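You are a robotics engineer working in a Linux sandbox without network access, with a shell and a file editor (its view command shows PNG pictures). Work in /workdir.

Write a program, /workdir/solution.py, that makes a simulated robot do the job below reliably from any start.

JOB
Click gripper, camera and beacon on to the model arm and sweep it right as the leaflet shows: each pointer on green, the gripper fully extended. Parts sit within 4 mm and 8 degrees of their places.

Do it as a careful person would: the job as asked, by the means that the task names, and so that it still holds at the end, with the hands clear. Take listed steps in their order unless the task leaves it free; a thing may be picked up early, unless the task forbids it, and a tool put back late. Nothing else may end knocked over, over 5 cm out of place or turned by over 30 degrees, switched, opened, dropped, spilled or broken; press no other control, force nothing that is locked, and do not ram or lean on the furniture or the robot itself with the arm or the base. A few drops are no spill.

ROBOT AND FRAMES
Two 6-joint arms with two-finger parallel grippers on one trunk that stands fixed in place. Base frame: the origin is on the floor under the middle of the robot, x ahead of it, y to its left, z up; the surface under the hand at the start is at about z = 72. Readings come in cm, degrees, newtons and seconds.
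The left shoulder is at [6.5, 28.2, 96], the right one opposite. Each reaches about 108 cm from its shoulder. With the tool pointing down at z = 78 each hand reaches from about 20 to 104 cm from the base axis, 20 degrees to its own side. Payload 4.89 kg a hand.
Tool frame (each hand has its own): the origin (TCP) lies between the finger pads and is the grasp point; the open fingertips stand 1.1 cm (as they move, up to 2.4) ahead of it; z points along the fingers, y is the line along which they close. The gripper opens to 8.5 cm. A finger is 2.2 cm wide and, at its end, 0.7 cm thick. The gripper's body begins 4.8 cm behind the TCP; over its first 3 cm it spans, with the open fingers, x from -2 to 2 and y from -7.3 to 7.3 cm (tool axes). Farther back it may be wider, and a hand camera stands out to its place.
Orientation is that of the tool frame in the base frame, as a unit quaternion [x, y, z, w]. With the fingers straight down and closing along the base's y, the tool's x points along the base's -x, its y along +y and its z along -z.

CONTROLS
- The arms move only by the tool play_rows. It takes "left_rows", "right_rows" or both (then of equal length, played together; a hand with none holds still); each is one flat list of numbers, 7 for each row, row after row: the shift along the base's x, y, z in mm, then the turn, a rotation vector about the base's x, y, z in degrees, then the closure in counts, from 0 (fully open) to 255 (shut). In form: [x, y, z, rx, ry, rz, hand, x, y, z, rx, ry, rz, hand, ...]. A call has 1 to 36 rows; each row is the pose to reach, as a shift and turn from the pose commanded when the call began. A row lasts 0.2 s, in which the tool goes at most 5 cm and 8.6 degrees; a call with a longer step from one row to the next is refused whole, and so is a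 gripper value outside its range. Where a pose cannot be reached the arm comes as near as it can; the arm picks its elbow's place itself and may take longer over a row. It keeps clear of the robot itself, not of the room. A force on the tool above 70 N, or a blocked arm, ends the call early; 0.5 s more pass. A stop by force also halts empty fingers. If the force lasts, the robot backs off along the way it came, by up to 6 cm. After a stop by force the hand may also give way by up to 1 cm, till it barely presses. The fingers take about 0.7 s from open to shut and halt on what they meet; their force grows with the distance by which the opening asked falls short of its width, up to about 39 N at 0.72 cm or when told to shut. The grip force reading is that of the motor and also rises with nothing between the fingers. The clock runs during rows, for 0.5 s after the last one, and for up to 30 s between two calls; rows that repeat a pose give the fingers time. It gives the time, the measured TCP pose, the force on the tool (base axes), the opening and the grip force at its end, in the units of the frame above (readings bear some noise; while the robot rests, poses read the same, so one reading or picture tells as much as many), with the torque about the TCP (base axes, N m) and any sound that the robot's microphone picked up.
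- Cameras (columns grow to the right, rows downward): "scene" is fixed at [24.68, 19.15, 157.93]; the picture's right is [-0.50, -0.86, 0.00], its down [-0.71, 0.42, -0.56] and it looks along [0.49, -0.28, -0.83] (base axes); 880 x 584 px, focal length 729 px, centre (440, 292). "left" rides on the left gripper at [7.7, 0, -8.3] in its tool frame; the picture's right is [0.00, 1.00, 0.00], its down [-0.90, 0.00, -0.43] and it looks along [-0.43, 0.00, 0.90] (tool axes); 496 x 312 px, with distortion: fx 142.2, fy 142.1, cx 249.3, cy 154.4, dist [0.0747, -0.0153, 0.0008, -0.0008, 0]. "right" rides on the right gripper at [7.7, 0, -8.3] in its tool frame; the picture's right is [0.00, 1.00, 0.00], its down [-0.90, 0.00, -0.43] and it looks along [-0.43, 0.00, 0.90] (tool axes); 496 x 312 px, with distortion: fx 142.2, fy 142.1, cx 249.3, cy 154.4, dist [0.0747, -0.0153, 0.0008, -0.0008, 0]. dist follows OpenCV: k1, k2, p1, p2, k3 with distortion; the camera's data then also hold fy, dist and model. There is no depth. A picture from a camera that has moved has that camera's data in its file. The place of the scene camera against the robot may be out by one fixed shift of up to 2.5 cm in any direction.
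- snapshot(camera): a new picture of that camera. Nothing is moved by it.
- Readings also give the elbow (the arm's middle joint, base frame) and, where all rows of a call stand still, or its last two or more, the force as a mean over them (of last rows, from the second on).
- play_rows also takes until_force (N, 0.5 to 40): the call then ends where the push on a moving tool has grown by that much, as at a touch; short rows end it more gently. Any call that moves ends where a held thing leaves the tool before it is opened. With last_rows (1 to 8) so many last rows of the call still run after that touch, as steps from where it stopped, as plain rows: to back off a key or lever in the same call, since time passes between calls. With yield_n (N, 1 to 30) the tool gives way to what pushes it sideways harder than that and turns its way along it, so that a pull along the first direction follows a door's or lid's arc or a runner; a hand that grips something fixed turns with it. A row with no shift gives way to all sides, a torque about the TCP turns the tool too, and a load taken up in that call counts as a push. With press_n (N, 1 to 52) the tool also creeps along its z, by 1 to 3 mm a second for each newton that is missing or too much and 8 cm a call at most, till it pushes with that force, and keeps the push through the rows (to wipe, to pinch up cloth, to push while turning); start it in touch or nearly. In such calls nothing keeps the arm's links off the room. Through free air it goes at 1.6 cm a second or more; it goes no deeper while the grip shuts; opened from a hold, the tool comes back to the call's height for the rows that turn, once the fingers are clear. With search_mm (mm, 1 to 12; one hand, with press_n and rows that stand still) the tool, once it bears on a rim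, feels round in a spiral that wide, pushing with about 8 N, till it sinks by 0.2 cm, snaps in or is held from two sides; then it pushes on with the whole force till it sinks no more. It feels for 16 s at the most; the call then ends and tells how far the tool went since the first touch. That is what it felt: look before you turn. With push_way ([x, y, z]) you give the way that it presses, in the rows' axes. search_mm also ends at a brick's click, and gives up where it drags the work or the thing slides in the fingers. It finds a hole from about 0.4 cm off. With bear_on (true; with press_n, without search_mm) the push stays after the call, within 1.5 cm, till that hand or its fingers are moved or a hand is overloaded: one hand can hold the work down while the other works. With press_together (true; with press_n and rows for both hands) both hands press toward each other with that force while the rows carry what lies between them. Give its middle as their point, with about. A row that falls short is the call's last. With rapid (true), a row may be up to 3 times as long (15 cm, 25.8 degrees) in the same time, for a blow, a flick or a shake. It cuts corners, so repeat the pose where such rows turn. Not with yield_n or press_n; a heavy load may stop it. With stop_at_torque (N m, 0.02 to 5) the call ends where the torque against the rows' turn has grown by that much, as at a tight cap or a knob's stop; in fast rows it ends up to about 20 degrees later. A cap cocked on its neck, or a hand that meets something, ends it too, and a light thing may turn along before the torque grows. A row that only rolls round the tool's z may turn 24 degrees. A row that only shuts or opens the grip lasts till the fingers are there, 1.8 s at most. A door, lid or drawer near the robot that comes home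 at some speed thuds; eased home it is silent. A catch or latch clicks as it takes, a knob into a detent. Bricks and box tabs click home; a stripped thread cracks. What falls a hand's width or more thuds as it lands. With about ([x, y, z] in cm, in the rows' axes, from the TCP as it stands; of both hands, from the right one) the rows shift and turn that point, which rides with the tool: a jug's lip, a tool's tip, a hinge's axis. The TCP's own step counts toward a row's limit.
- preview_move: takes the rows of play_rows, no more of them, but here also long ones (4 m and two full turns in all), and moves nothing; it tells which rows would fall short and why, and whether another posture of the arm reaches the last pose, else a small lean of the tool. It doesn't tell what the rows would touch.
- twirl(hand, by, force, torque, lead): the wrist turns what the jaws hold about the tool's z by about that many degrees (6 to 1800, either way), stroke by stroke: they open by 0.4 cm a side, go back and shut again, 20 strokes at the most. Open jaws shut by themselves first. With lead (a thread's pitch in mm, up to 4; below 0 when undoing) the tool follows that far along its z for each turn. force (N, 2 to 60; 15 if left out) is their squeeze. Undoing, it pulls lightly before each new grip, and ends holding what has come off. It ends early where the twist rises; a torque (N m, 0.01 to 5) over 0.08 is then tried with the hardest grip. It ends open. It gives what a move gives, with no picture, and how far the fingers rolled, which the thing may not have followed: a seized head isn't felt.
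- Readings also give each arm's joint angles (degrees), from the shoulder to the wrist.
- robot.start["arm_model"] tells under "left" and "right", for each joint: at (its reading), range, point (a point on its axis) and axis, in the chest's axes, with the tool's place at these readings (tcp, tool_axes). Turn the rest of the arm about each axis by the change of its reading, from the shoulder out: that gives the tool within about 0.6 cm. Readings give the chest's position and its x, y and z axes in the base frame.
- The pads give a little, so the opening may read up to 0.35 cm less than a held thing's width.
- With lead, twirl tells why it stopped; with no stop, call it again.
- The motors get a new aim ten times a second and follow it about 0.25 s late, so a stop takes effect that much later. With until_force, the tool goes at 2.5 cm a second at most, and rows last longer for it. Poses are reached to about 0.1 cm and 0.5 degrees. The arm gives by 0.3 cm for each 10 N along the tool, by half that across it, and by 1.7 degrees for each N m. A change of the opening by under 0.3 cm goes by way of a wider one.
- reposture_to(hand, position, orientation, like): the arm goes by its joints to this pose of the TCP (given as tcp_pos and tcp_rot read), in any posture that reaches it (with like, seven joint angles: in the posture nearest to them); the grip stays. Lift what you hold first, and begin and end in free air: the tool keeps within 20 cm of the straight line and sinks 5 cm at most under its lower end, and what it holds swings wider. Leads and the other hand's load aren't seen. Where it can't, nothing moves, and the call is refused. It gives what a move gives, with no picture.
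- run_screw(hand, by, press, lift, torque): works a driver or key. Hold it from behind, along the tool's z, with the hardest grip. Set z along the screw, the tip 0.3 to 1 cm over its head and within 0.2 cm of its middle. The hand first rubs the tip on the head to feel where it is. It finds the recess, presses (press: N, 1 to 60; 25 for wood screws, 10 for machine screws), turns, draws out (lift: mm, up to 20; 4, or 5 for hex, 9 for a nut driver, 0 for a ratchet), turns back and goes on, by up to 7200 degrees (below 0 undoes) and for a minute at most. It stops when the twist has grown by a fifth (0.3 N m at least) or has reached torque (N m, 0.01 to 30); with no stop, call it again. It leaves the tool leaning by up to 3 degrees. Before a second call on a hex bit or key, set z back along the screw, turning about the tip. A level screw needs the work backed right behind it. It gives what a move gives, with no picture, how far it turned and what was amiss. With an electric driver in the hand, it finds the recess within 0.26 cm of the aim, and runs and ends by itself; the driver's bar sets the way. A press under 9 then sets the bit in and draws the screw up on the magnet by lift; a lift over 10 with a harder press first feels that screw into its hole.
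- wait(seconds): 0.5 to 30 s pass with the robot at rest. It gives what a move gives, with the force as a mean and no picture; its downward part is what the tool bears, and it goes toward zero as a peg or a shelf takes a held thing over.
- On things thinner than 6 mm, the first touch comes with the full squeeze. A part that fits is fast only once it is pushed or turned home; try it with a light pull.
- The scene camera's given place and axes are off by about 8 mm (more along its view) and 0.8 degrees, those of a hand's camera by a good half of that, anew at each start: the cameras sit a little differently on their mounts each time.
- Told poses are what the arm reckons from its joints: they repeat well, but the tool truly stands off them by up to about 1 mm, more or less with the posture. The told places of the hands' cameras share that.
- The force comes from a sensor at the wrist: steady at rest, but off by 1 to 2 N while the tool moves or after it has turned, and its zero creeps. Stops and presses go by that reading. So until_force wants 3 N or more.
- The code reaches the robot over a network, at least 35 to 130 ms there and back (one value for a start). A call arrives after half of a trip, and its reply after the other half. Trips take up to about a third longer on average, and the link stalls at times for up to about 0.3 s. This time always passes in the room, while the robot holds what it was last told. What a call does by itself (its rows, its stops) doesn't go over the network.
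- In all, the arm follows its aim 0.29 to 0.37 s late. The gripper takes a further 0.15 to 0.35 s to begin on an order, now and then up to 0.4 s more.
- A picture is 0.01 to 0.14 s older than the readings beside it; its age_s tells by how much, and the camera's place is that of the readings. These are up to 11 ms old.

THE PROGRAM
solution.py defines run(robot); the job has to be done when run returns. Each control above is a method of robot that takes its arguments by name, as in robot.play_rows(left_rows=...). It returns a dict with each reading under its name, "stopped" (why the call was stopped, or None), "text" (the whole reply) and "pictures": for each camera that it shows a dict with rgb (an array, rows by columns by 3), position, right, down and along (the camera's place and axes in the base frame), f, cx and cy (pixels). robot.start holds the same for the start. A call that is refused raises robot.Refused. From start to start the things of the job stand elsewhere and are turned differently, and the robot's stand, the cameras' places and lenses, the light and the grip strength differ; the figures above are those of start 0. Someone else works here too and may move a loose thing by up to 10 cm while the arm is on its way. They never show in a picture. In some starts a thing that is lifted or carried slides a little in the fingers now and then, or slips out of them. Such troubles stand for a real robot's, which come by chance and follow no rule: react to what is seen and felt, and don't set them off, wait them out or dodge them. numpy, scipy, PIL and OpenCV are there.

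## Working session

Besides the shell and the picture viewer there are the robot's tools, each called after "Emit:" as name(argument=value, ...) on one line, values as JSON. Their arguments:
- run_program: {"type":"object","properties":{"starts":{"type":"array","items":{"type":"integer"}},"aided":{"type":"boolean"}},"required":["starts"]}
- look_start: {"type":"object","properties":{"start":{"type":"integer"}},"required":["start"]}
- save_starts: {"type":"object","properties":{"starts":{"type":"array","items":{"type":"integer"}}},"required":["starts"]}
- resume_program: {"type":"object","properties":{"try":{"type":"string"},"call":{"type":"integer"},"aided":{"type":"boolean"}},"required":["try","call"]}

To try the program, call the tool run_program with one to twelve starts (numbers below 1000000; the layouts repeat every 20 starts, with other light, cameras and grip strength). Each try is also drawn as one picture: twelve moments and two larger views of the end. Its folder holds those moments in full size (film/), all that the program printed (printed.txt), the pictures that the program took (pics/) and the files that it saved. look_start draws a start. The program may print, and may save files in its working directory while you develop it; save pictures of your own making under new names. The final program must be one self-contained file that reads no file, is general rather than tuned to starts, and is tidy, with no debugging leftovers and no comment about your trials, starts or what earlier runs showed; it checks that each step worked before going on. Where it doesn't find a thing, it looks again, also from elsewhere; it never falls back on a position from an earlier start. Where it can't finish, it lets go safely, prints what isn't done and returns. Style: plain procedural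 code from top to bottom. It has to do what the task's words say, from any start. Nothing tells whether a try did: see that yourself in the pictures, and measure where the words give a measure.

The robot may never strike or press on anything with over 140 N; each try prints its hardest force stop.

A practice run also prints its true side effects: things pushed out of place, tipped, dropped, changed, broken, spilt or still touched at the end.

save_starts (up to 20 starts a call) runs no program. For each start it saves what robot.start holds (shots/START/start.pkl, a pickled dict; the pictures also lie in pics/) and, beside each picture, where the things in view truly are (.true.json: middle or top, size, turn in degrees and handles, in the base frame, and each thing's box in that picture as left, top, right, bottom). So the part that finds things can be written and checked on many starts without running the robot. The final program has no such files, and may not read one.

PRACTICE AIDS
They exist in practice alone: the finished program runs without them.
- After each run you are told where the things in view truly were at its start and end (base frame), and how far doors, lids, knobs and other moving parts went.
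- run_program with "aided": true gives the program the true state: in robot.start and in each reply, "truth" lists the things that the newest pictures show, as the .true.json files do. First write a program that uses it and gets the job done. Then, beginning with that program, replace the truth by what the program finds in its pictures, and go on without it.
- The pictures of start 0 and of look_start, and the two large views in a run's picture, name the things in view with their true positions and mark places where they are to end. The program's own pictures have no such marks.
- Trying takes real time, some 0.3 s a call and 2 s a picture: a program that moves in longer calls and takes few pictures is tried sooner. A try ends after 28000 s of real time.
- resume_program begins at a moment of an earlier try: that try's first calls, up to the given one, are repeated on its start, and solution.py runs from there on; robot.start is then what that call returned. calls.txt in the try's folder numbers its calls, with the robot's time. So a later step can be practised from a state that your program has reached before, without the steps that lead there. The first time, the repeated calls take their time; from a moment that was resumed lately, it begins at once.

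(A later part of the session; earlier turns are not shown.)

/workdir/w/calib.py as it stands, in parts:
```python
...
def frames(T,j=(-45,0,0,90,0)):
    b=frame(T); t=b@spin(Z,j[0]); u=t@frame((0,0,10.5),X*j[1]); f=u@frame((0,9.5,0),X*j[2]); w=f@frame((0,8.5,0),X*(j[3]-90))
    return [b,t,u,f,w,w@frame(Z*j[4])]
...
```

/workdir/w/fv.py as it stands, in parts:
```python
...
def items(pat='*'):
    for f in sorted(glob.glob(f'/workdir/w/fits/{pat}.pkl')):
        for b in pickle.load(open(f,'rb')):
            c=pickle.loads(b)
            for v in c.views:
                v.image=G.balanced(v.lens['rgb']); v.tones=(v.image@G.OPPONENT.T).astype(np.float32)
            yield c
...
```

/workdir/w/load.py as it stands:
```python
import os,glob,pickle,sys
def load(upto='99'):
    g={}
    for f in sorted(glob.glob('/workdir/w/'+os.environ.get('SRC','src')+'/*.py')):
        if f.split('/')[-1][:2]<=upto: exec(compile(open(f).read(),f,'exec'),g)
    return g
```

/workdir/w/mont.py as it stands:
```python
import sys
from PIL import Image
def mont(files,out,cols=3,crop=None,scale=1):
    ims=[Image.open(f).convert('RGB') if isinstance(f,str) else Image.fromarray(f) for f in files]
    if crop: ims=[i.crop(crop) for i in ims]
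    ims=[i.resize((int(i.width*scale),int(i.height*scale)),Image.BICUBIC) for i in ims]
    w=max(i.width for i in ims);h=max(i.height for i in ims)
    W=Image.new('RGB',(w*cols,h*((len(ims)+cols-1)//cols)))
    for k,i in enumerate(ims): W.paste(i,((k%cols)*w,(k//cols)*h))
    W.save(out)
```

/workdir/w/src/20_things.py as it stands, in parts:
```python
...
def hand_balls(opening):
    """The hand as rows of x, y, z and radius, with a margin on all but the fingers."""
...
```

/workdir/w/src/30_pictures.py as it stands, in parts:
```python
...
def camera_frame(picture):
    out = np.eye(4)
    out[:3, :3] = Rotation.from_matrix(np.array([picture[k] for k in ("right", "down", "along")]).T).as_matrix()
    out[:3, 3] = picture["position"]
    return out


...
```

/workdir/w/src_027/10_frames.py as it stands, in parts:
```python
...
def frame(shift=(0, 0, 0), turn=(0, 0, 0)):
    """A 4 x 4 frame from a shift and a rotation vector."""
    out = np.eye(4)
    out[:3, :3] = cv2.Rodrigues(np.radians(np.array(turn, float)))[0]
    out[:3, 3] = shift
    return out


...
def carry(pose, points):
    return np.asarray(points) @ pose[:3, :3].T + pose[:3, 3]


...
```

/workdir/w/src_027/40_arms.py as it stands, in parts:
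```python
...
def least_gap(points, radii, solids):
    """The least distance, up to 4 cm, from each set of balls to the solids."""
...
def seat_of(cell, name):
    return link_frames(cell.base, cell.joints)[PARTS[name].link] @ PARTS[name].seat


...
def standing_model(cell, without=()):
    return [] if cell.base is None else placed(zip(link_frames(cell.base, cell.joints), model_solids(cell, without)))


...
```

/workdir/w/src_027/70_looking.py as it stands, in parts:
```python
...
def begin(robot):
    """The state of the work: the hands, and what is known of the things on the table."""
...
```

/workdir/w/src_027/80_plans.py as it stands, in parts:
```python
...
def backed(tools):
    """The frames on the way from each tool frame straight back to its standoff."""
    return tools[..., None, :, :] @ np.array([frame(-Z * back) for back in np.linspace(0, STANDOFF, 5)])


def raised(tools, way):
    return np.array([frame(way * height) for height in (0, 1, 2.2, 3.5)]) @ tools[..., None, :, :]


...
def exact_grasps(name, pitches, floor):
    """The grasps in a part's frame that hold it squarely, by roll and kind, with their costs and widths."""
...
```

```bash
cd /workdir/w; export OMP_NUM_THREADS=1 OPENBLAS_NUM_THREADS=1; cat > geo.py <<'E'
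from rp import *
import json,pickle
G=SimpleNamespace(**load())
st=pickle.load(open('../shots/5/start.pkl','rb'))
cell=G.begin(SimpleNamespace(start=st)); hand=cell.hands['left']
cell.base=G.frame((77.5,-3.7,72),G.Z*0); cell.seated=['gripper']
seat=G.seat_of(cell,'camera')
for k in (222,247,249,258,268,277,287,296):
    p=json.load(open('../runs/028_start205/pics/%03d_left.json'%k))
    tool=G.camera_frame(p)@np.linalg.inv(hand.mount)
    rel=np.linalg.inv(seat)@tool
    print(k,rel[:3,3],'z',rel[:3,2],'x',rel[:3,0],'pitch',np.degrees(np.arccos(-rel[2,2])).round(1), G.least_gap(G.carry(tool,G.hand_balls(2.17)[:,:3]),G.hand_balls(2.17)[:,3],G.standing_model(cell)),G.least_gap(G.carry(tool,G.hand_balls(1.95)[:,:3]),G.hand_balls(1.95)[:,3],G.standing_model(cell)))
print(np.linalg.inv(seat)@G.seat_of(cell,'gripper'))
# all grasps that fit on the seat
gr=G.exact_grasps('camera',G.PITCHES,G.HIGH_FLOOR)
sol=G.standing_model(cell)
for r,(roll,w) in enumerate(gr.widths.items()):
    for k,f in enumerate(gr.frames[r]):
        t=seat@f
        def gap(ts,b): return G.least_gap(b[:,:3]@ts[...,:3,:3].swapaxes(-1,-2)+ts[...,None,:3,3],b[:,3],sol).min()
        a=gap(G.backed(t),G.hand_balls(w+G.SPARE)); b=gap(G.raised(t,G.Z),G.hand_balls(w))
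        if a>.25 and b>.12: print(roll,w,f[:3,3],f[:3,2],'pitch %.0f'%np.degrees(np.arccos(-f[2,2])),'cost %.2f open %.2f shut %.2f'%(gr.costs[r,k],a,b))
E
python geo.py
```

```text
222 [-0.1  -0.03  6.97] z [ 0.    0.21 -0.98] x [0.   0.98 0.21] pitch 12.1 0.7482876551569575 0.6720064356865691
247 [-0.13  0.03  6.87] z [-0.    0.21 -0.98] x [-0.01  0.98  0.21] pitch 12.1 0.7073857851778385 0.6928161788654563
249 [-0.16  0.04  4.94] z [ 0.    0.21 -0.98] x [0.   0.98 0.21] pitch 12.1 0.4161402609707352 0.4182845956196246
258 [-0.14 -0.01  4.9 ] z [ 0.    0.21 -0.98] x [0.   0.98 0.21] pitch 11.9 0.36576868452073086 0.36795212163127644
268 [-0.16  0.13  4.74] z [-0.    0.19 -0.98] x [-0.    0.98  0.19] pitch 10.8 0.48813777674270115 0.42230564997371794
277 [-0.17  0.14  4.64] z [ 0.    0.18 -0.98] x [-0.    0.98  0.18] pitch 10.4 0.4673166279413195 0.39033684451663114
287 [-0.34  0.24  4.67] z [-0.    0.18 -0.98] x [-0.01  0.98  0.18] pitch 10.3 0.3128995675652149 0.22123682216815582
296 [-0.35  0.21  4.68] z [-0.    0.18 -0.98] x [-0.01  0.98  0.18] pitch 10.3 0.3113535173269966 0.21968780406780725
[[ 1.   0.   0.   0. ]
 [ 0.   1.   0.  -3. ]
 [ 0.   0.   1.   2.8]
 [ 0.   0.   0.   1. ]]
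90 2.17 [0.   0.13 3.94] [ 0.    0.28 -0.96] pitch 16 cost 1.87 open 0.50 shut 0.16
90 2.17 [-0.   -0.17  3.91] [ 0.    0.21 -0.98] pitch 12 cost 0.92 open 0.68 shut 0.16
90 2.17 [0.   0.03 3.91] [ 0.    0.21 -0.98] pitch 12 cost 1.29 open 0.68 shut 0.16
90 2.17 [0.   0.27 3.91] [ 0.    0.21 -0.98] pitch 12 cost 1.77 open 0.68 shut 0.16
90 2.17 [-0.   -0.28  3.86] [ 0.    0.14 -0.99] pitch 8 cost 0.51 open 0.81 shut 0.13
90 2.17 [-0.   -0.03  3.86] [ 0.    0.14 -0.99] pitch 8 cost 0.74 open 0.81 shut 0.18
90 2.17 [0.   0.17 3.86] [ 0.    0.14 -0.99] pitch 8 cost 1.19 open 0.73 shut 0.18
90 2.17 [0.   0.42 3.86] [ 0.    0.14 -0.99] pitch 8 cost 1.72 open 0.73 shut 0.18
90 2.17 [-0.   -0.14  3.8 ] [ 0.    0.07 -1.  ] pitch 4 cost 0.27 open 0.81 shut 0.24
90 2.17 [0.   0.11 3.8 ] [ 0.    0.07 -1.  ] pitch 4 cost 0.58 open 0.85 shut 0.24
90 2.17 [0.   0.31 3.8 ] [ 0.    0.07 -1.  ] pitch 4 cost 1.06 open 0.85 shut 0.24
90 2.17 [0.   0.56 3.8 ] [ 0.    0.07 -1.  ] pitch 4 cost 1.60 open 0.85 shut 0.29
90 2.17 [-0.   -0.    3.73] [ 0.  0. -1.] pitch 0 cost 0.00 open 0.82 shut 0.29
90 2.17 [0.   0.25 3.73] [ 0.  0. -1.] pitch 0 cost 0.37 open 0.89 shut 0.29
90 2.17 [-0.   -0.25  3.73] [ 0.  0. -1.] pitch 0 cost 0.37 open 0.81 shut 0.23
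90 2.17 [0.   0.45 3.73] [ 0.  0. -1.] pitch 0 cost 1.01 open 0.89 shut 0.32
90 2.17 [0.   0.7  3.73] [ 0.  0. -1.] pitch 0 cost 1.66 open 0.89 shut 0.46
90 2.17 [0.   0.14 3.8 ] [-0.   -0.07 -1.  ] pitch 4 cost 0.27 open 0.85 shut 0.39
90 2.17 [0.   0.39 3.8 ] [-0.   -0.07 -1.  ] pitch 4 cost 0.75 open 0.89 shut 0.46
90 2.17 [-0.   -0.11  3.8 ] [-0.   -0.07 -1.  ] pitch 4 cost 0.58 open 0.81 shut 0.24
90 2.17 [0.   0.59 3.8 ] [-0.   -0.07 -1.  ] pitch 4 cost 1.26 open 0.89 shut 0.58
90 2.17 [0.   0.84 3.8 ] [-0.   -0.07 -1.  ] pitch 4 cost 1.83 open 0.89 shut 0.72
90 2.17 [0.   0.28 3.86] [-0.   -0.14 -0.99] pitch 8 cost 0.51 open 0.87 shut 0.38
90 2.17 [0.   0.52 3.86] [-0.   -0.14 -0.99] pitch 8 cost 1.03 open 0.89 shut 0.62
90 2.17 [0.   0.03 3.86] [-0.   -0.14 -0.99] pitch 8 cost 0.74 open 0.81 shut 0.21
90 2.17 [0.   0.72 3.86] [-0.   -0.14 -0.99] pitch 8 cost 1.47 open 0.89 shut 0.76
90 2.17 [0.   0.97 3.86] [-0.   -0.14 -0.99] pitch 8 cost 2.04 open 0.89 shut 0.76
90 2.17 [0.   0.41 3.91] [-0.   -0.21 -0.98] pitch 12 cost 0.76 open 0.86 shut 0.36
90 2.17 [0.   0.66 3.91] [-0.   -0.21 -0.98] pitch 12 cost 1.27 open 0.89 shut 0.61
90 2.17 [0.   0.17 3.91] [-0.   -0.21 -0.98] pitch 12 cost 0.92 open 0.81 shut 0.19
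90 2.17 [0.   0.85 3.91] [-0.   -0.21 -0.98] pitch 12 cost 1.74 open 0.89 shut 0.76
90 2.17 [0.   1.1  3.91] [-0.   -0.21 -0.98] pitch 12 cost 2.28 open 0.89 shut 0.76
90 2.17 [0.   0.55 3.94] [-0.   -0.28 -0.96] pitch 16 cost 1.00 open 0.81 shut 0.36
90 2.17 [0.   0.79 3.94] [-0.   -0.28 -0.96] pitch 16 cost 1.53 open 0.89 shut 0.59
90 2.17 [0.   0.31 3.94] [-0.   -0.28 -0.96] pitch 16 cost 1.09 open 0.81 shut 0.19
90 2.17 [0.   0.98 3.94] [-0.   -0.28 -0.96] pitch 16 cost 1.98 open 0.89 shut 0.76
90 2.17 [0.   1.22 3.94] [-0.   -0.28 -0.96] pitch 16 cost 2.51 open 0.89 shut 0.76
90 2.17 [0.   1.09 3.97] [-0.   -0.42 -0.91] pitch 25 cost 2.09 open 0.88 shut 0.61
90 2.17 [0.   1.32 3.97] [-0.   -0.42 -0.91] pitch 25 cost 2.60 open 0.88 shut 0.76
90 2.17 [0.   0.86 3.97] [-0.   -0.42 -0.91] pitch 25 cost 1.74 open 0.84 shut 0.38
90 2.17 [0.   1.5  3.97] [-0.   -0.42 -0.91] pitch 25 cost 3.01 open 0.88 shut 0.76
90 2.17 [0.   0.68 3.97] [-0.   -0.42 -0.91] pitch 25 cost 1.69 open 0.81 shut 0.25
90 2.17 [0.   1.72 3.97] [-0.   -0.42 -0.91] pitch 25 cost 3.48 open 0.88 shut 0.76
90 2.17 [0.   0.96 3.97] [-0.   -0.42 -0.91] pitch 25 cost 1.81 open 0.88 shut 0.48
90 2.17 [0.   1.19 3.97] [-0.   -0.42 -0.91] pitch 25 cost 2.37 open 0.88 shut 0.71
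90 2.17 [0.   0.74 3.97] [-0.   -0.42 -0.91] pitch 25 cost 1.67 open 0.81 shut 0.29
90 2.17 [0.   1.37 3.97] [-0.   -0.42 -0.91] pitch 25 cost 2.78 open 0.88 shut 0.76
90 2.17 [0.   0.56 3.97] [-0.   -0.42 -0.91] pitch 25 cost 1.72 open 0.81 shut 0.16
90 2.17 [0.   1.6  3.97] [-0.   -0.42 -0.91] pitch 25 cost 3.27 open 0.88 shut 0.76
90 2.17 [0.   0.84 3.97] [-0.   -0.42 -0.91] pitch 25 cost 1.64 open 0.81 shut 0.36
90 2.17 [0.   1.06 3.97] [-0.   -0.42 -0.91] pitch 25 cost 2.11 open 0.88 shut 0.58
90 2.17 [0.   0.61 3.97] [-0.   -0.42 -0.91] pitch 25 cost 1.63 open 0.81 shut 0.20
90 2.17 [0.   1.24 3.97] [-0.   -0.42 -0.91] pitch 25 cost 2.53 open 0.88 shut 0.76
90 2.17 [0.   1.47 3.97] [-0.   -0.42 -0.91] pitch 25 cost 3.03 open 0.88 shut 0.76
90 2.17 [0.   0.67 3.97] [-0.   -0.42 -0.91] pitch 25 cost 1.58 open 0.81 shut 0.24
90 2.17 [0.   0.89 3.97] [-0.   -0.42 -0.91] pitch 25 cost 1.79 open 0.87 shut 0.41
90 2.17 [0.   1.08 3.97] [-0.   -0.42 -0.91] pitch 25 cost 2.18 open 0.88 shut 0.59
90 2.17 [0.   1.3  3.97] [-0.   -0.42 -0.91] pitch 25 cost 2.72 open 0.88 shut 0.76
90 2.17 [0.   1.48 3.93] [-0.   -0.57 -0.82] pitch 35 cost 2.95 open 0.87 shut 0.73
90 2.17 [0.   1.68 3.93] [-0.   -0.57 -0.82] pitch 35 cost 3.44 open 0.87 shut 0.76
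90 2.17 [0.   1.27 3.93] [-0.   -0.57 -0.82] pitch 35 cost 2.63 open 0.87 shut 0.53
90 2.17 [0.   1.85 3.93] [-0.   -0.57 -0.82] pitch 35 cost 3.81 open 0.87 shut 0.76
90 2.17 [0.   1.11 3.93] [-0.   -0.57 -0.82] pitch 35 cost 2.47 open 0.84 shut 0.37
90 2.17 [0.   0.91 3.93] [-0.   -0.57 -0.82] pitch 35 cost 2.43 open 0.81 shut 0.22
90 2.17 [0.   1.31 3.93] [-0.   -0.57 -0.82] pitch 35 cost 2.61 open 0.87 shut 0.56
90 2.17 [0.   1.51 3.93] [-0.   -0.57 -0.82] pitch 35 cost 3.09 open 0.87 shut 0.76
90 2.17 [0.   1.1  3.93] [-0.   -0.57 -0.82] pitch 35 cost 2.40 open 0.84 shut 0.36
90 2.17 [0.   1.68 3.93] [-0.   -0.57 -0.82] pitch 35 cost 3.49 open 0.87 shut 0.76
90 2.17 [0.   0.94 3.93] [-0.   -0.57 -0.82] pitch 35 cost 2.34 open 0.81 shut 0.24
90 2.17 [0.   1.88 3.93] [-0.   -0.57 -0.82] pitch 35 cost 3.94 open 0.87 shut 0.76
90 2.17 [0.   1.13 3.93] [-0.   -0.57 -0.82] pitch 35 cost 2.34 open 0.87 shut 0.39
90 2.17 [0.   1.34 3.93] [-0.   -0.57 -0.82] pitch 35 cost 2.76 open 0.87 shut 0.59
90 2.17 [0.   0.93 3.93] [-0.   -0.57 -0.82] pitch 35 cost 2.29 open 0.81 shut 0.24
90 2.17 [0.   1.5  3.93] [-0.   -0.57 -0.82] pitch 35 cost 3.12 open 0.87 shut 0.76
90 2.17 [0.   0.77 3.93] [-0.   -0.57 -0.82] pitch 35 cost 2.35 open 0.81 shut 0.12
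90 2.17 [0.   1.71 3.93] [-0.   -0.57 -0.82] pitch 35 cost 3.62 open 0.87 shut 0.76
90 2.17 [0.   0.91 3.93] [-0.   -0.57 -0.82] pitch 35 cost 2.22 open 0.81 shut 0.22
90 2.17 [0.   1.11 3.93] [-0.   -0.57 -0.82] pitch 35 cost 2.41 open 0.84 shut 0.36
90 2.17 [0.   1.27 3.93] [-0.   -0.57 -0.82] pitch 35 cost 2.67 open 0.87 shut 0.53
90 2.17 [0.   1.48 3.93] [-0.   -0.57 -0.82] pitch 35 cost 3.16 open 0.87 shut 0.73
90 2.17 [0.   1.89 3.78] [-0.   -0.73 -0.68] pitch 47 cost 4.01 open 0.85 shut 0.76
90 2.17 [0.   2.06 3.78] [-0.   -0.73 -0.68] pitch 47 cost 4.45 open 0.85 shut 0.76
90 2.17 [0.   1.72 3.78] [-0.   -0.73 -0.68] pitch 47 cost 3.80 open 0.85 shut 0.75
90 2.17 [0.   1.58 3.78] [-0.   -0.73 -0.68] pitch 47 cost 3.62 open 0.85 shut 0.61
90 2.17 [0.   1.41 3.78] [-0.   -0.73 -0.68] pitch 47 cost 3.44 open 0.85 shut 0.44
90 2.17 [0.   1.67 3.78] [-0.   -0.73 -0.68] pitch 47 cost 3.65 open 0.85 shut 0.70
90 2.17 [0.   1.84 3.78] [-0.   -0.73 -0.68] pitch 47 cost 3.98 open 0.85 shut 0.76
90 2.17 [0.   1.5  3.78] [-0.   -0.73 -0.68] pitch 47 cost 3.43 open 0.85 shut 0.53
90 2.17 [0.   1.97 3.78] [-0.   -0.73 -0.68] pitch 47 cost 4.34 open 0.85 shut 0.76
90 2.17 [0.   1.36 3.78] [-0.   -0.73 -0.68] pitch 47 cost 3.29 open 0.85 shut 0.39
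90 2.17 [0.   1.19 3.78] [-0.   -0.73 -0.68] pitch 47 cost 3.23 open 0.81 shut 0.26
90 2.17 [0.   1.45 3.78] [-0.   -0.73 -0.68] pitch 47 cost 3.30 open 0.85 shut 0.48
90 2.17 [0.   1.62 3.78] [-0.   -0.73 -0.68] pitch 47 cost 3.61 open 0.85 shut 0.65
90 2.17 [0.   1.28 3.78] [-0.   -0.73 -0.68] pitch 47 cost 3.13 open 0.81 shut 0.32
90 2.17 [0.   1.75 3.78] [-0.   -0.73 -0.68] pitch 47 cost 3.90 open 0.85 shut 0.76
90 2.17 [0.   1.14 3.78] [-0.   -0.73 -0.68] pitch 47 cost 3.07 open 0.81 shut 0.23
90 2.17 [0.   1.92 3.78] [-0.   -0.73 -0.68] pitch 47 cost 4.31 open 0.85 shut 0.76
90 2.17 [0.   1.15 3.78] [-0.   -0.73 -0.68] pitch 47 cost 2.98 open 0.81 shut 0.24
90 2.17 [0.   1.33 3.78] [-0.   -0.73 -0.68] pitch 47 cost 3.23 open 0.85 shut 0.36
90 2.17 [0.   1.46 3.78] [-0.   -0.73 -0.68] pitch 47 cost 3.46 open 0.85 shut 0.49
90 2.17 [0.   1.63 3.78] [-0.   -0.73 -0.68] pitch 47 cost 3.77 open 0.85 shut 0.66
90 2.17 [0.   2.23 3.49] [-0.   -0.87 -0.5 ] pitch 60 cost 5.11 open 0.83 shut 0.76
90 2.17 [0.   2.36 3.49] [-0.   -0.87 -0.5 ] pitch 60 cost 5.44 open 0.83 shut 0.76
90 2.17 [0.   2.11 3.49] [-0.   -0.87 -0.5 ] pitch 60 cost 4.97 open 0.83 shut 0.76
90 2.17 [0.   2.01 3.49] [-0.   -0.87 -0.5 ] pitch 60 cost 4.87 open 0.83 shut 0.76
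90 2.17 [0.   1.88 3.49] [-0.   -0.87 -0.5 ] pitch 60 cost 4.74 open 0.83 shut 0.76
90 2.17 [0.   1.97 3.49] [-0.   -0.87 -0.5 ] pitch 60 cost 4.68 open 0.83 shut 0.76
90 2.17 [0.   2.1  3.49] [-0.   -0.87 -0.5 ] pitch 60 cost 4.96 open 0.83 shut 0.76
90 2.17 [0.   1.85 3.49] [-0.   -0.87 -0.5 ] pitch 60 cost 4.53 open 0.83 shut 0.76
90 2.17 [0.   2.2  3.49] [-0.   -0.87 -0.5 ] pitch 60 cost 5.18 open 0.83 shut 0.76
90 2.17 [0.   1.75 3.49] [-0.   -0.87 -0.5 ] pitch 60 cost 4.46 open 0.84 shut 0.66
90 2.17 [0.   2.32 3.49] [-0.   -0.87 -0.5 ] pitch 60 cost 5.48 open 0.83 shut 0.76
90 2.17 [0.   1.62 3.49] [-0.   -0.87 -0.5 ] pitch 60 cost 4.32 open 0.84 shut 0.53
90 2.17 [0.   1.71 3.49] [-0.   -0.87 -0.5 ] pitch 60 cost 4.26 open 0.84 shut 0.62
90 2.17 [0.   1.84 3.49] [-0.   -0.87 -0.5 ] pitch 60 cost 4.53 open 0.83 shut 0.75
90 2.17 [0.   1.59 3.49] [-0.   -0.87 -0.5 ] pitch 60 cost 4.17 open 0.83 shut 0.50
90 2.17 [0.   1.94 3.49] [-0.   -0.87 -0.5 ] pitch 60 cost 4.71 open 0.83 shut 0.76
90 2.17 [0.   1.49 3.49] [-0.   -0.87 -0.5 ] pitch 60 cost 4.07 open 0.83 shut 0.40
90 2.17 [0.   2.06 3.49] [-0.   -0.87 -0.5 ] pitch 60 cost 5.00 open 0.83 shut 0.76
90 2.17 [0.   1.36 3.49] [-0.   -0.87 -0.5 ] pitch 60 cost 3.99 open 0.81 shut 0.30
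90 2.17 [0.   1.37 3.49] [-0.   -0.87 -0.5 ] pitch 60 cost 3.78 open 0.81 shut 0.30
90 2.17 [0.   1.49 3.49] [-0.   -0.87 -0.5 ] pitch 60 cost 4.01 open 0.83 shut 0.40
90 2.17 [0.   1.24 3.49] [-0.   -0.87 -0.5 ] pitch 60 cost 3.72 open 0.81 shut 0.21
90 2.17 [0.   1.59 3.49] [-0.   -0.87 -0.5 ] pitch 60 cost 4.23 open 0.84 shut 0.50
90 2.17 [0.   1.14 3.49] [-0.   -0.87 -0.5 ] pitch 60 cost 3.71 open 0.81 shut 0.14
90 2.17 [0.   1.72 3.49] [-0.   -0.87 -0.5 ] pitch 60 cost 4.47 open 0.83 shut 0.63
270 2.17 [0.   2.23 3.49] [-0.   -0.87 -0.5 ] pitch 60 cost 5.11 open 0.83 shut 0.76
270 2.17 [0.   2.11 3.49] [-0.   -0.87 -0.5 ] pitch 60 cost 4.97 open 0.83 shut 0.76
270 2.17 [0.   2.36 3.49] [-0.   -0.87 -0.5 ] pitch 60 cost 5.44 open 0.83 shut 0.76
270 2.17 [0.   2.01 3.49] [-0.   -0.87 -0.5 ] pitch 60 cost 4.87 open 0.83 shut 0.76
270 2.17 [0.   1.88 3.49] [-0.   -0.87 -0.5 ] pitch 60 cost 4.74 open 0.83 shut 0.76
270 2.17 [0.   1.97 3.49] [-0.   -0.87 -0.5 ] pitch 60 cost 4.68 open 0.83 shut 0.76
270 2.17 [0.   1.85 3.49] [-0.   -0.87 -0.5 ] pitch 60 cost 4.53 open 0.83 shut 0.76
270 2.17 [0.   2.1  3.49] [-0.   -0.87 -0.5 ] pitch 60 cost 4.96 open 0.83 shut 0.76
270 2.17 [0.   1.75 3.49] [-0.   -0.87 -0.5 ] pitch 60 cost 4.46 open 0.84 shut 0.66
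270 2.17 [0.   2.2  3.49] [-0.   -0.87 -0.5 ] pitch 60 cost 5.18 open 0.83 shut 0.76
270 2.17 [0.   1.62 3.49] [-0.   -0.87 -0.5 ] pitch 60 cost 4.32 open 0.84 shut 0.53
270 2.17 [0.   2.32 3.49] [-0.   -0.87 -0.5 ] pitch 60 cost 5.48 open 0.83 shut 0.76
270 2.17 [0.   1.71 3.49] [-0.   -0.87 -0.5 ] pitch 60 cost 4.26 open 0.84 shut 0.62
270 2.17 [0.   1.59 3.49] [-0.   -0.87 -0.5 ] pitch 60 cost 4.17 open 0.83 shut 0.50
270 2.17 [0.   1.84 3.49] [-0.   -0.87 -0.5 ] pitch 60 cost 4.53 open 0.83 shut 0.75
270 2.17 [0.   1.49 3.49] [-0.   -0.87 -0.5 ] pitch 60 cost 4.07 open 0.83 shut 0.40
270 2.17 [0.   1.94 3.49] [-0.   -0.87 -0.5 ] pitch 60 cost 4.71 open 0.84 shut 0.76
270 2.17 [0.   1.36 3.49] [-0.   -0.87 -0.5 ] pitch 60 cost 3.99 open 0.81 shut 0.30
270 2.17 [0.   2.06 3.49] [-0.   -0.87 -0.5 ] pitch 60 cost 5.00 open 0.84 shut 0.76
270 2.17 [0.   1.37 3.49] [-0.   -0.87 -0.5 ] pitch 60 cost 3.78 open 0.81 shut 0.30
270 2.17 [0.   1.24 3.49] [-0.   -0.87 -0.5 ] pitch 60 cost 3.72 open 0.81 shut 0.21
270 2.17 [0.   1.49 3.49] [-0.   -0.87 -0.5 ] pitch 60 cost 4.01 open 0.83 shut 0.40
270 2.17 [0.   1.14 3.49] [-0.   -0.87 -0.5 ] pitch 60 cost 3.71 open 0.81 shut 0.14
270 2.17 [0.   1.59 3.49] [-0.   -0.87 -0.5 ] pitch 60 cost 4.23 open 0.84 shut 0.50
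270 2.17 [0.   1.72 3.49] [-0.   -0.87 -0.5 ] pitch 60 cost 4.47 open 0.83 shut 0.63
270 2.17 [0.   1.89 3.78] [-0.   -0.73 -0.68] pitch 47 cost 4.01 open 0.85 shut 0.76
270 2.17 [0.   1.72 3.78] [-0.   -0.73 -0.68] pitch 47 cost 3.80 open 0.85 shut 0.75
270 2.17 [0.   2.06 3.78] [-0.   -0.73 -0.68] pitch 47 cost 4.45 open 0.85 shut 0.76
270 2.17 [0.   1.58 3.78] [-0.   -0.73 -0.68] pitch 47 cost 3.62 open 0.85 shut 0.61
270 2.17 [0.   1.41 3.78] [-0.   -0.73 -0.68] pitch 47 cost 3.44 open 0.85 shut 0.44
270 2.17 [0.   1.67 3.78] [-0.   -0.73 -0.68] pitch 47 cost 3.65 open 0.85 shut 0.70
270 2.17 [0.   1.5  3.78] [-0.   -0.73 -0.68] pitch 47 cost 3.43 open 0.85 shut 0.53
270 2.17 [0.   1.84 3.78] [-0.   -0.73 -0.68] pitch 47 cost 3.98 open 0.85 shut 0.76
270 2.17 [0.   1.36 3.78] [-0.   -0.73 -0.68] pitch 47 cost 3.29 open 0.85 shut 0.39
270 2.17 [0.   1.97 3.78] [-0.   -0.73 -0.68] pitch 47 cost 4.34 open 0.85 shut 0.76
270 2.17 [0.   1.19 3.78] [-0.   -0.73 -0.68] pitch 47 cost 3.23 open 0.81 shut 0.26
270 2.17 [0.   1.45 3.78] [-0.   -0.73 -0.68] pitch 47 cost 3.30 open 0.85 shut 0.48
270 2.17 [0.   1.28 3.78] [-0.   -0.73 -0.68] pitch 47 cost 3.13 open 0.81 shut 0.32
270 2.17 [0.   1.62 3.78] [-0.   -0.73 -0.68] pitch 47 cost 3.61 open 0.85 shut 0.65
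270 2.17 [0.   1.14 3.78] [-0.   -0.73 -0.68] pitch 47 cost 3.07 open 0.81 shut 0.23
270 2.17 [0.   1.75 3.78] [-0.   -0.73 -0.68] pitch 47 cost 3.90 open 0.85 shut 0.76
270 2.17 [0.   1.92 3.78] [-0.   -0.73 -0.68] pitch 47 cost 4.31 open 0.85 shut 0.76
270 2.17 [0.   1.15 3.78] [-0.   -0.73 -0.68] pitch 47 cost 2.98 open 0.81 shut 0.24
270 2.17 [0.   1.33 3.78] [-0.   -0.73 -0.68] pitch 47 cost 3.23 open 0.85 shut 0.36
270 2.17 [0.   1.46 3.78] [-0.   -0.73 -0.68] pitch 47 cost 3.46 open 0.85 shut 0.49
270 2.17 [0.   1.63 3.78] [-0.   -0.73 -0.68] pitch 47 cost 3.77 open 0.85 shut 0.66
270 2.17 [0.   1.48 3.93] [-0.   -0.57 -0.82] pitch 35 cost 2.95 open 0.87 shut 0.73
270 2.17 [0.   1.27 3.93] [-0.   -0.57 -0.82] pitch 35 cost 2.63 open 0.87 shut 0.53
270 2.17 [0.   1.68 3.93] [-0.   -0.57 -0.82] pitch 35 cost 3.44 open 0.87 shut 0.76
270 2.17 [0.   1.11 3.93] [-0.   -0.57 -0.82] pitch 35 cost 2.47 open 0.84 shut 0.37
270 2.17 [0.   1.85 3.93] [-0.   -0.57 -0.82] pitch 35 cost 3.81 open 0.87 shut 0.76
270 2.17 [0.   0.91 3.93] [-0.   -0.57 -0.82] pitch 35 cost 2.43 open 0.81 shut 0.22
270 2.17 [0.   1.31 3.93] [-0.   -0.57 -0.82] pitch 35 cost 2.61 open 0.87 shut 0.56
270 2.17 [0.   1.1  3.93] [-0.   -0.57 -0.82] pitch 35 cost 2.40 open 0.84 shut 0.36
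270 2.17 [0.   1.51 3.93] [-0.   -0.57 -0.82] pitch 35 cost 3.09 open 0.87 shut 0.76
270 2.17 [0.   0.94 3.93] [-0.   -0.57 -0.82] pitch 35 cost 2.34 open 0.81 shut 0.24
270 2.17 [0.   1.68 3.93] [-0.   -0.57 -0.82] pitch 35 cost 3.49 open 0.87 shut 0.76
270 2.17 [0.   1.88 3.93] [-0.   -0.57 -0.82] pitch 35 cost 3.94 open 0.87 shut 0.76
270 2.17 [0.   1.13 3.93] [-0.   -0.57 -0.82] pitch 35 cost 2.34 open 0.87 shut 0.39
270 2.17 [0.   0.93 3.93] [-0.   -0.57 -0.82] pitch 35 cost 2.29 open 0.81 shut 0.24
270 2.17 [0.   1.34 3.93] [-0.   -0.57 -0.82] pitch 35 cost 2.76 open 0.87 shut 0.59
270 2.17 [0.   0.77 3.93] [-0.   -0.57 -0.82] pitch 35 cost 2.35 open 0.81 shut 0.12
270 2.17 [0.   1.5  3.93] [-0.   -0.57 -0.82] pitch 35 cost 3.12 open 0.87 shut 0.76
270 2.17 [0.   1.71 3.93] [-0.   -0.57 -0.82] pitch 35 cost 3.62 open 0.87 shut 0.76
270 2.17 [0.   0.91 3.93] [-0.   -0.57 -0.82] pitch 35 cost 2.22 open 0.81 shut 0.22
270 2.17 [0.   1.11 3.93] [-0.   -0.57 -0.82] pitch 35 cost 2.41 open 0.84 shut 0.36
270 2.17 [0.   1.27 3.93] [-0.   -0.57 -0.82] pitch 35 cost 2.67 open 0.87 shut 0.53
270 2.17 [0.   1.48 3.93] [-0.   -0.57 -0.82] pitch 35 cost 3.16 open 0.87 shut 0.73
270 2.17 [0.   1.09 3.97] [-0.   -0.42 -0.91] pitch 25 cost 2.09 open 0.88 shut 0.61
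270 2.17 [0.   0.86 3.97] [-0.   -0.42 -0.91] pitch 25 cost 1.74 open 0.84 shut 0.38
270 2.17 [0.   1.32 3.97] [-0.   -0.42 -0.91] pitch 25 cost 2.60 open 0.88 shut 0.76
270 2.17 [0.   0.68 3.97] [-0.   -0.42 -0.91] pitch 25 cost 1.69 open 0.81 shut 0.25
270 2.17 [0.   1.5  3.97] [-0.   -0.42 -0.91] pitch 25 cost 3.01 open 0.88 shut 0.76
270 2.17 [0.   1.72 3.97] [-0.   -0.42 -0.91] pitch 25 cost 3.48 open 0.88 shut 0.76
270 2.17 [0.   0.96 3.97] [-0.   -0.42 -0.91] pitch 25 cost 1.81 open 0.88 shut 0.48
270 2.17 [0.   0.74 3.97] [-0.   -0.42 -0.91] pitch 25 cost 1.67 open 0.81 shut 0.29
270 2.17 [0.   1.19 3.97] [-0.   -0.42 -0.91] pitch 25 cost 2.37 open 0.88 shut 0.71
270 2.17 [0.   0.56 3.97] [-0.   -0.42 -0.91] pitch 25 cost 1.72 open 0.81 shut 0.16
270 2.17 [0.   1.37 3.97] [-0.   -0.42 -0.91] pitch 25 cost 2.78 open 0.88 shut 0.76
270 2.17 [0.   1.6  3.97] [-0.   -0.42 -0.91] pitch 25 cost 3.27 open 0.88 shut 0.76
270 2.17 [0.   0.84 3.97] [-0.   -0.42 -0.91] pitch 25 cost 1.64 open 0.81 shut 0.36
270 2.17 [0.   0.61 3.97] [-0.   -0.42 -0.91] pitch 25 cost 1.63 open 0.81 shut 0.20
270 2.17 [0.   1.06 3.97] [-0.   -0.42 -0.91] pitch 25 cost 2.11 open 0.88 shut 0.58
270 2.17 [0.   1.24 3.97] [-0.   -0.42 -0.91] pitch 25 cost 2.53 open 0.88 shut 0.76
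270 2.17 [0.   1.47 3.97] [-0.   -0.42 -0.91] pitch 25 cost 3.03 open 0.88 shut 0.76
270 2.17 [0.   0.67 3.97] [-0.   -0.42 -0.91] pitch 25 cost 1.58 open 0.81 shut 0.24
270 2.17 [0.   0.89 3.97] [-0.   -0.42 -0.91] pitch 25 cost 1.79 open 0.87 shut 0.41
270 2.17 [0.   1.08 3.97] [-0.   -0.42 -0.91] pitch 25 cost 2.18 open 0.88 shut 0.59
270 2.17 [0.   1.3  3.97] [-0.   -0.42 -0.91] pitch 25 cost 2.72 open 0.88 shut 0.76
270 2.17 [0.   0.55 3.94] [-0.   -0.28 -0.96] pitch 16 cost 1.00 open 0.81 shut 0.36
270 2.17 [0.   0.31 3.94] [-0.   -0.28 -0.96] pitch 16 cost 1.09 open 0.81 shut 0.19
270 2.17 [0.   0.79 3.94] [-0.   -0.28 -0.96] pitch 16 cost 1.53 open 0.89 shut 0.59
270 2.17 [0.   0.98 3.94] [-0.   -0.28 -0.96] pitch 16 cost 1.98 open 0.89 shut 0.76
270 2.17 [0.   1.22 3.94] [-0.   -0.28 -0.96] pitch 16 cost 2.51 open 0.89 shut 0.76
270 2.17 [0.   0.41 3.91] [-0.   -0.21 -0.98] pitch 12 cost 0.76 open 0.86 shut 0.36
270 2.17 [0.   0.17 3.91] [-0.   -0.21 -0.98] pitch 12 cost 0.92 open 0.81 shut 0.19
270 2.17 [0.   0.66 3.91] [-0.   -0.21 -0.98] pitch 12 cost 1.27 open 0.89 shut 0.61
270 2.17 [0.   0.85 3.91] [-0.   -0.21 -0.98] pitch 12 cost 1.74 open 0.89 shut 0.76
270 2.17 [0.   1.1  3.91] [-0.   -0.21 -0.98] pitch 12 cost 2.28 open 0.89 shut 0.76
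270 2.17 [0.   0.28 3.86] [-0.   -0.14 -0.99] pitch 8 cost 0.51 open 0.87 shut 0.38
270 2.17 [0.   0.03 3.86] [-0.   -0.14 -0.99] pitch 8 cost 0.74 open 0.81 shut 0.21
270 2.17 [0.   0.52 3.86] [-0.   -0.14 -0.99] pitch 8 cost 1.03 open 0.89 shut 0.62
270 2.17 [0.   0.72 3.86] [-0.   -0.14 -0.99] pitch 8 cost 1.47 open 0.89 shut 0.76
270 2.17 [0.   0.97 3.86] [-0.   -0.14 -0.99] pitch 8 cost 2.04 open 0.89 shut 0.76
270 2.17 [0.   0.14 3.8 ] [-0.   -0.07 -1.  ] pitch 4 cost 0.27 open 0.85 shut 0.39
270 2.17 [-0.   -0.11  3.8 ] [-0.   -0.07 -1.  ] pitch 4 cost 0.58 open 0.81 shut 0.24
270 2.17 [0.   0.39 3.8 ] [-0.   -0.07 -1.  ] pitch 4 cost 0.75 open 0.89 shut 0.46
270 2.17 [0.   0.59 3.8 ] [-0.   -0.07 -1.  ] pitch 4 cost 1.26 open 0.89 shut 0.58
270 2.17 [0.   0.84 3.8 ] [-0.   -0.07 -1.  ] pitch 4 cost 1.83 open 0.89 shut 0.72
270 2.17 [0.   0.   3.73] [-0. -0. -1.] pitch 0 cost 0.00 open 0.82 shut 0.29
270 2.17 [-0.   -0.25  3.73] [-0. -0. -1.] pitch 0 cost 0.37 open 0.81 shut 0.23
270 2.17 [0.   0.25 3.73] [-0. -0. -1.] pitch 0 cost 0.37 open 0.89 shut 0.29
270 2.17 [0.   0.45 3.73] [-0. -0. -1.] pitch 0 cost 1.01 open 0.89 shut 0.32
270 2.17 [0.   0.7  3.73] [-0. -0. -1.] pitch 0 cost 1.66 open 0.89 shut 0.46
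270 2.17 [-0.   -0.14  3.8 ] [ 0.    0.07 -1.  ] pitch 4 cost 0.27 open 0.81 shut 0.24
270 2.17 [0.   0.11 3.8 ] [ 0.    0.07 -1.  ] pitch 4 cost 0.58 open 0.85 shut 0.24
270 2.17 [0.   0.31 3.8 ] [ 0.    0.07 -1.  ] pitch 4 cost 1.06 open 0.85 shut 0.24
270 2.17 [0.   0.56 3.8 ] [ 0.    0.07 -1.  ] pitch 4 cost 1.60 open 0.85 shut 0.29
270 2.17 [-0.   -0.28  3.86] [ 0.    0.14 -0.99] pitch 8 cost 0.51 open 0.81 shut 0.13
270 2.17 [-0.   -0.03  3.86] [ 0.    0.14 -0.99] pitch 8 cost 0.74 open 0.81 shut 0.18
270 2.17 [0.   0.17 3.86] [ 0.    0.14 -0.99] pitch 8 cost 1.19 open 0.73 shut 0.18
270 2.17 [0.   0.42 3.86] [ 0.    0.14 -0.99] pitch 8 cost 1.72 open 0.73 shut 0.18
270 2.17 [-0.   -0.17  3.91] [ 0.    0.21 -0.98] pitch 12 cost 0.92 open 0.68 shut 0.16
270 2.17 [0.   0.03 3.91] [ 0.    0.21 -0.98] pitch 12 cost 1.29 open 0.68 shut 0.16
270 2.17 [0.   0.27 3.91] [ 0.    0.21 -0.98] pitch 12 cost 1.77 open 0.68 shut 0.16
270 2.17 [0.   0.13 3.94] [ 0.    0.28 -0.96] pitch 16 cost 1.87 open 0.50 shut 0.16
```

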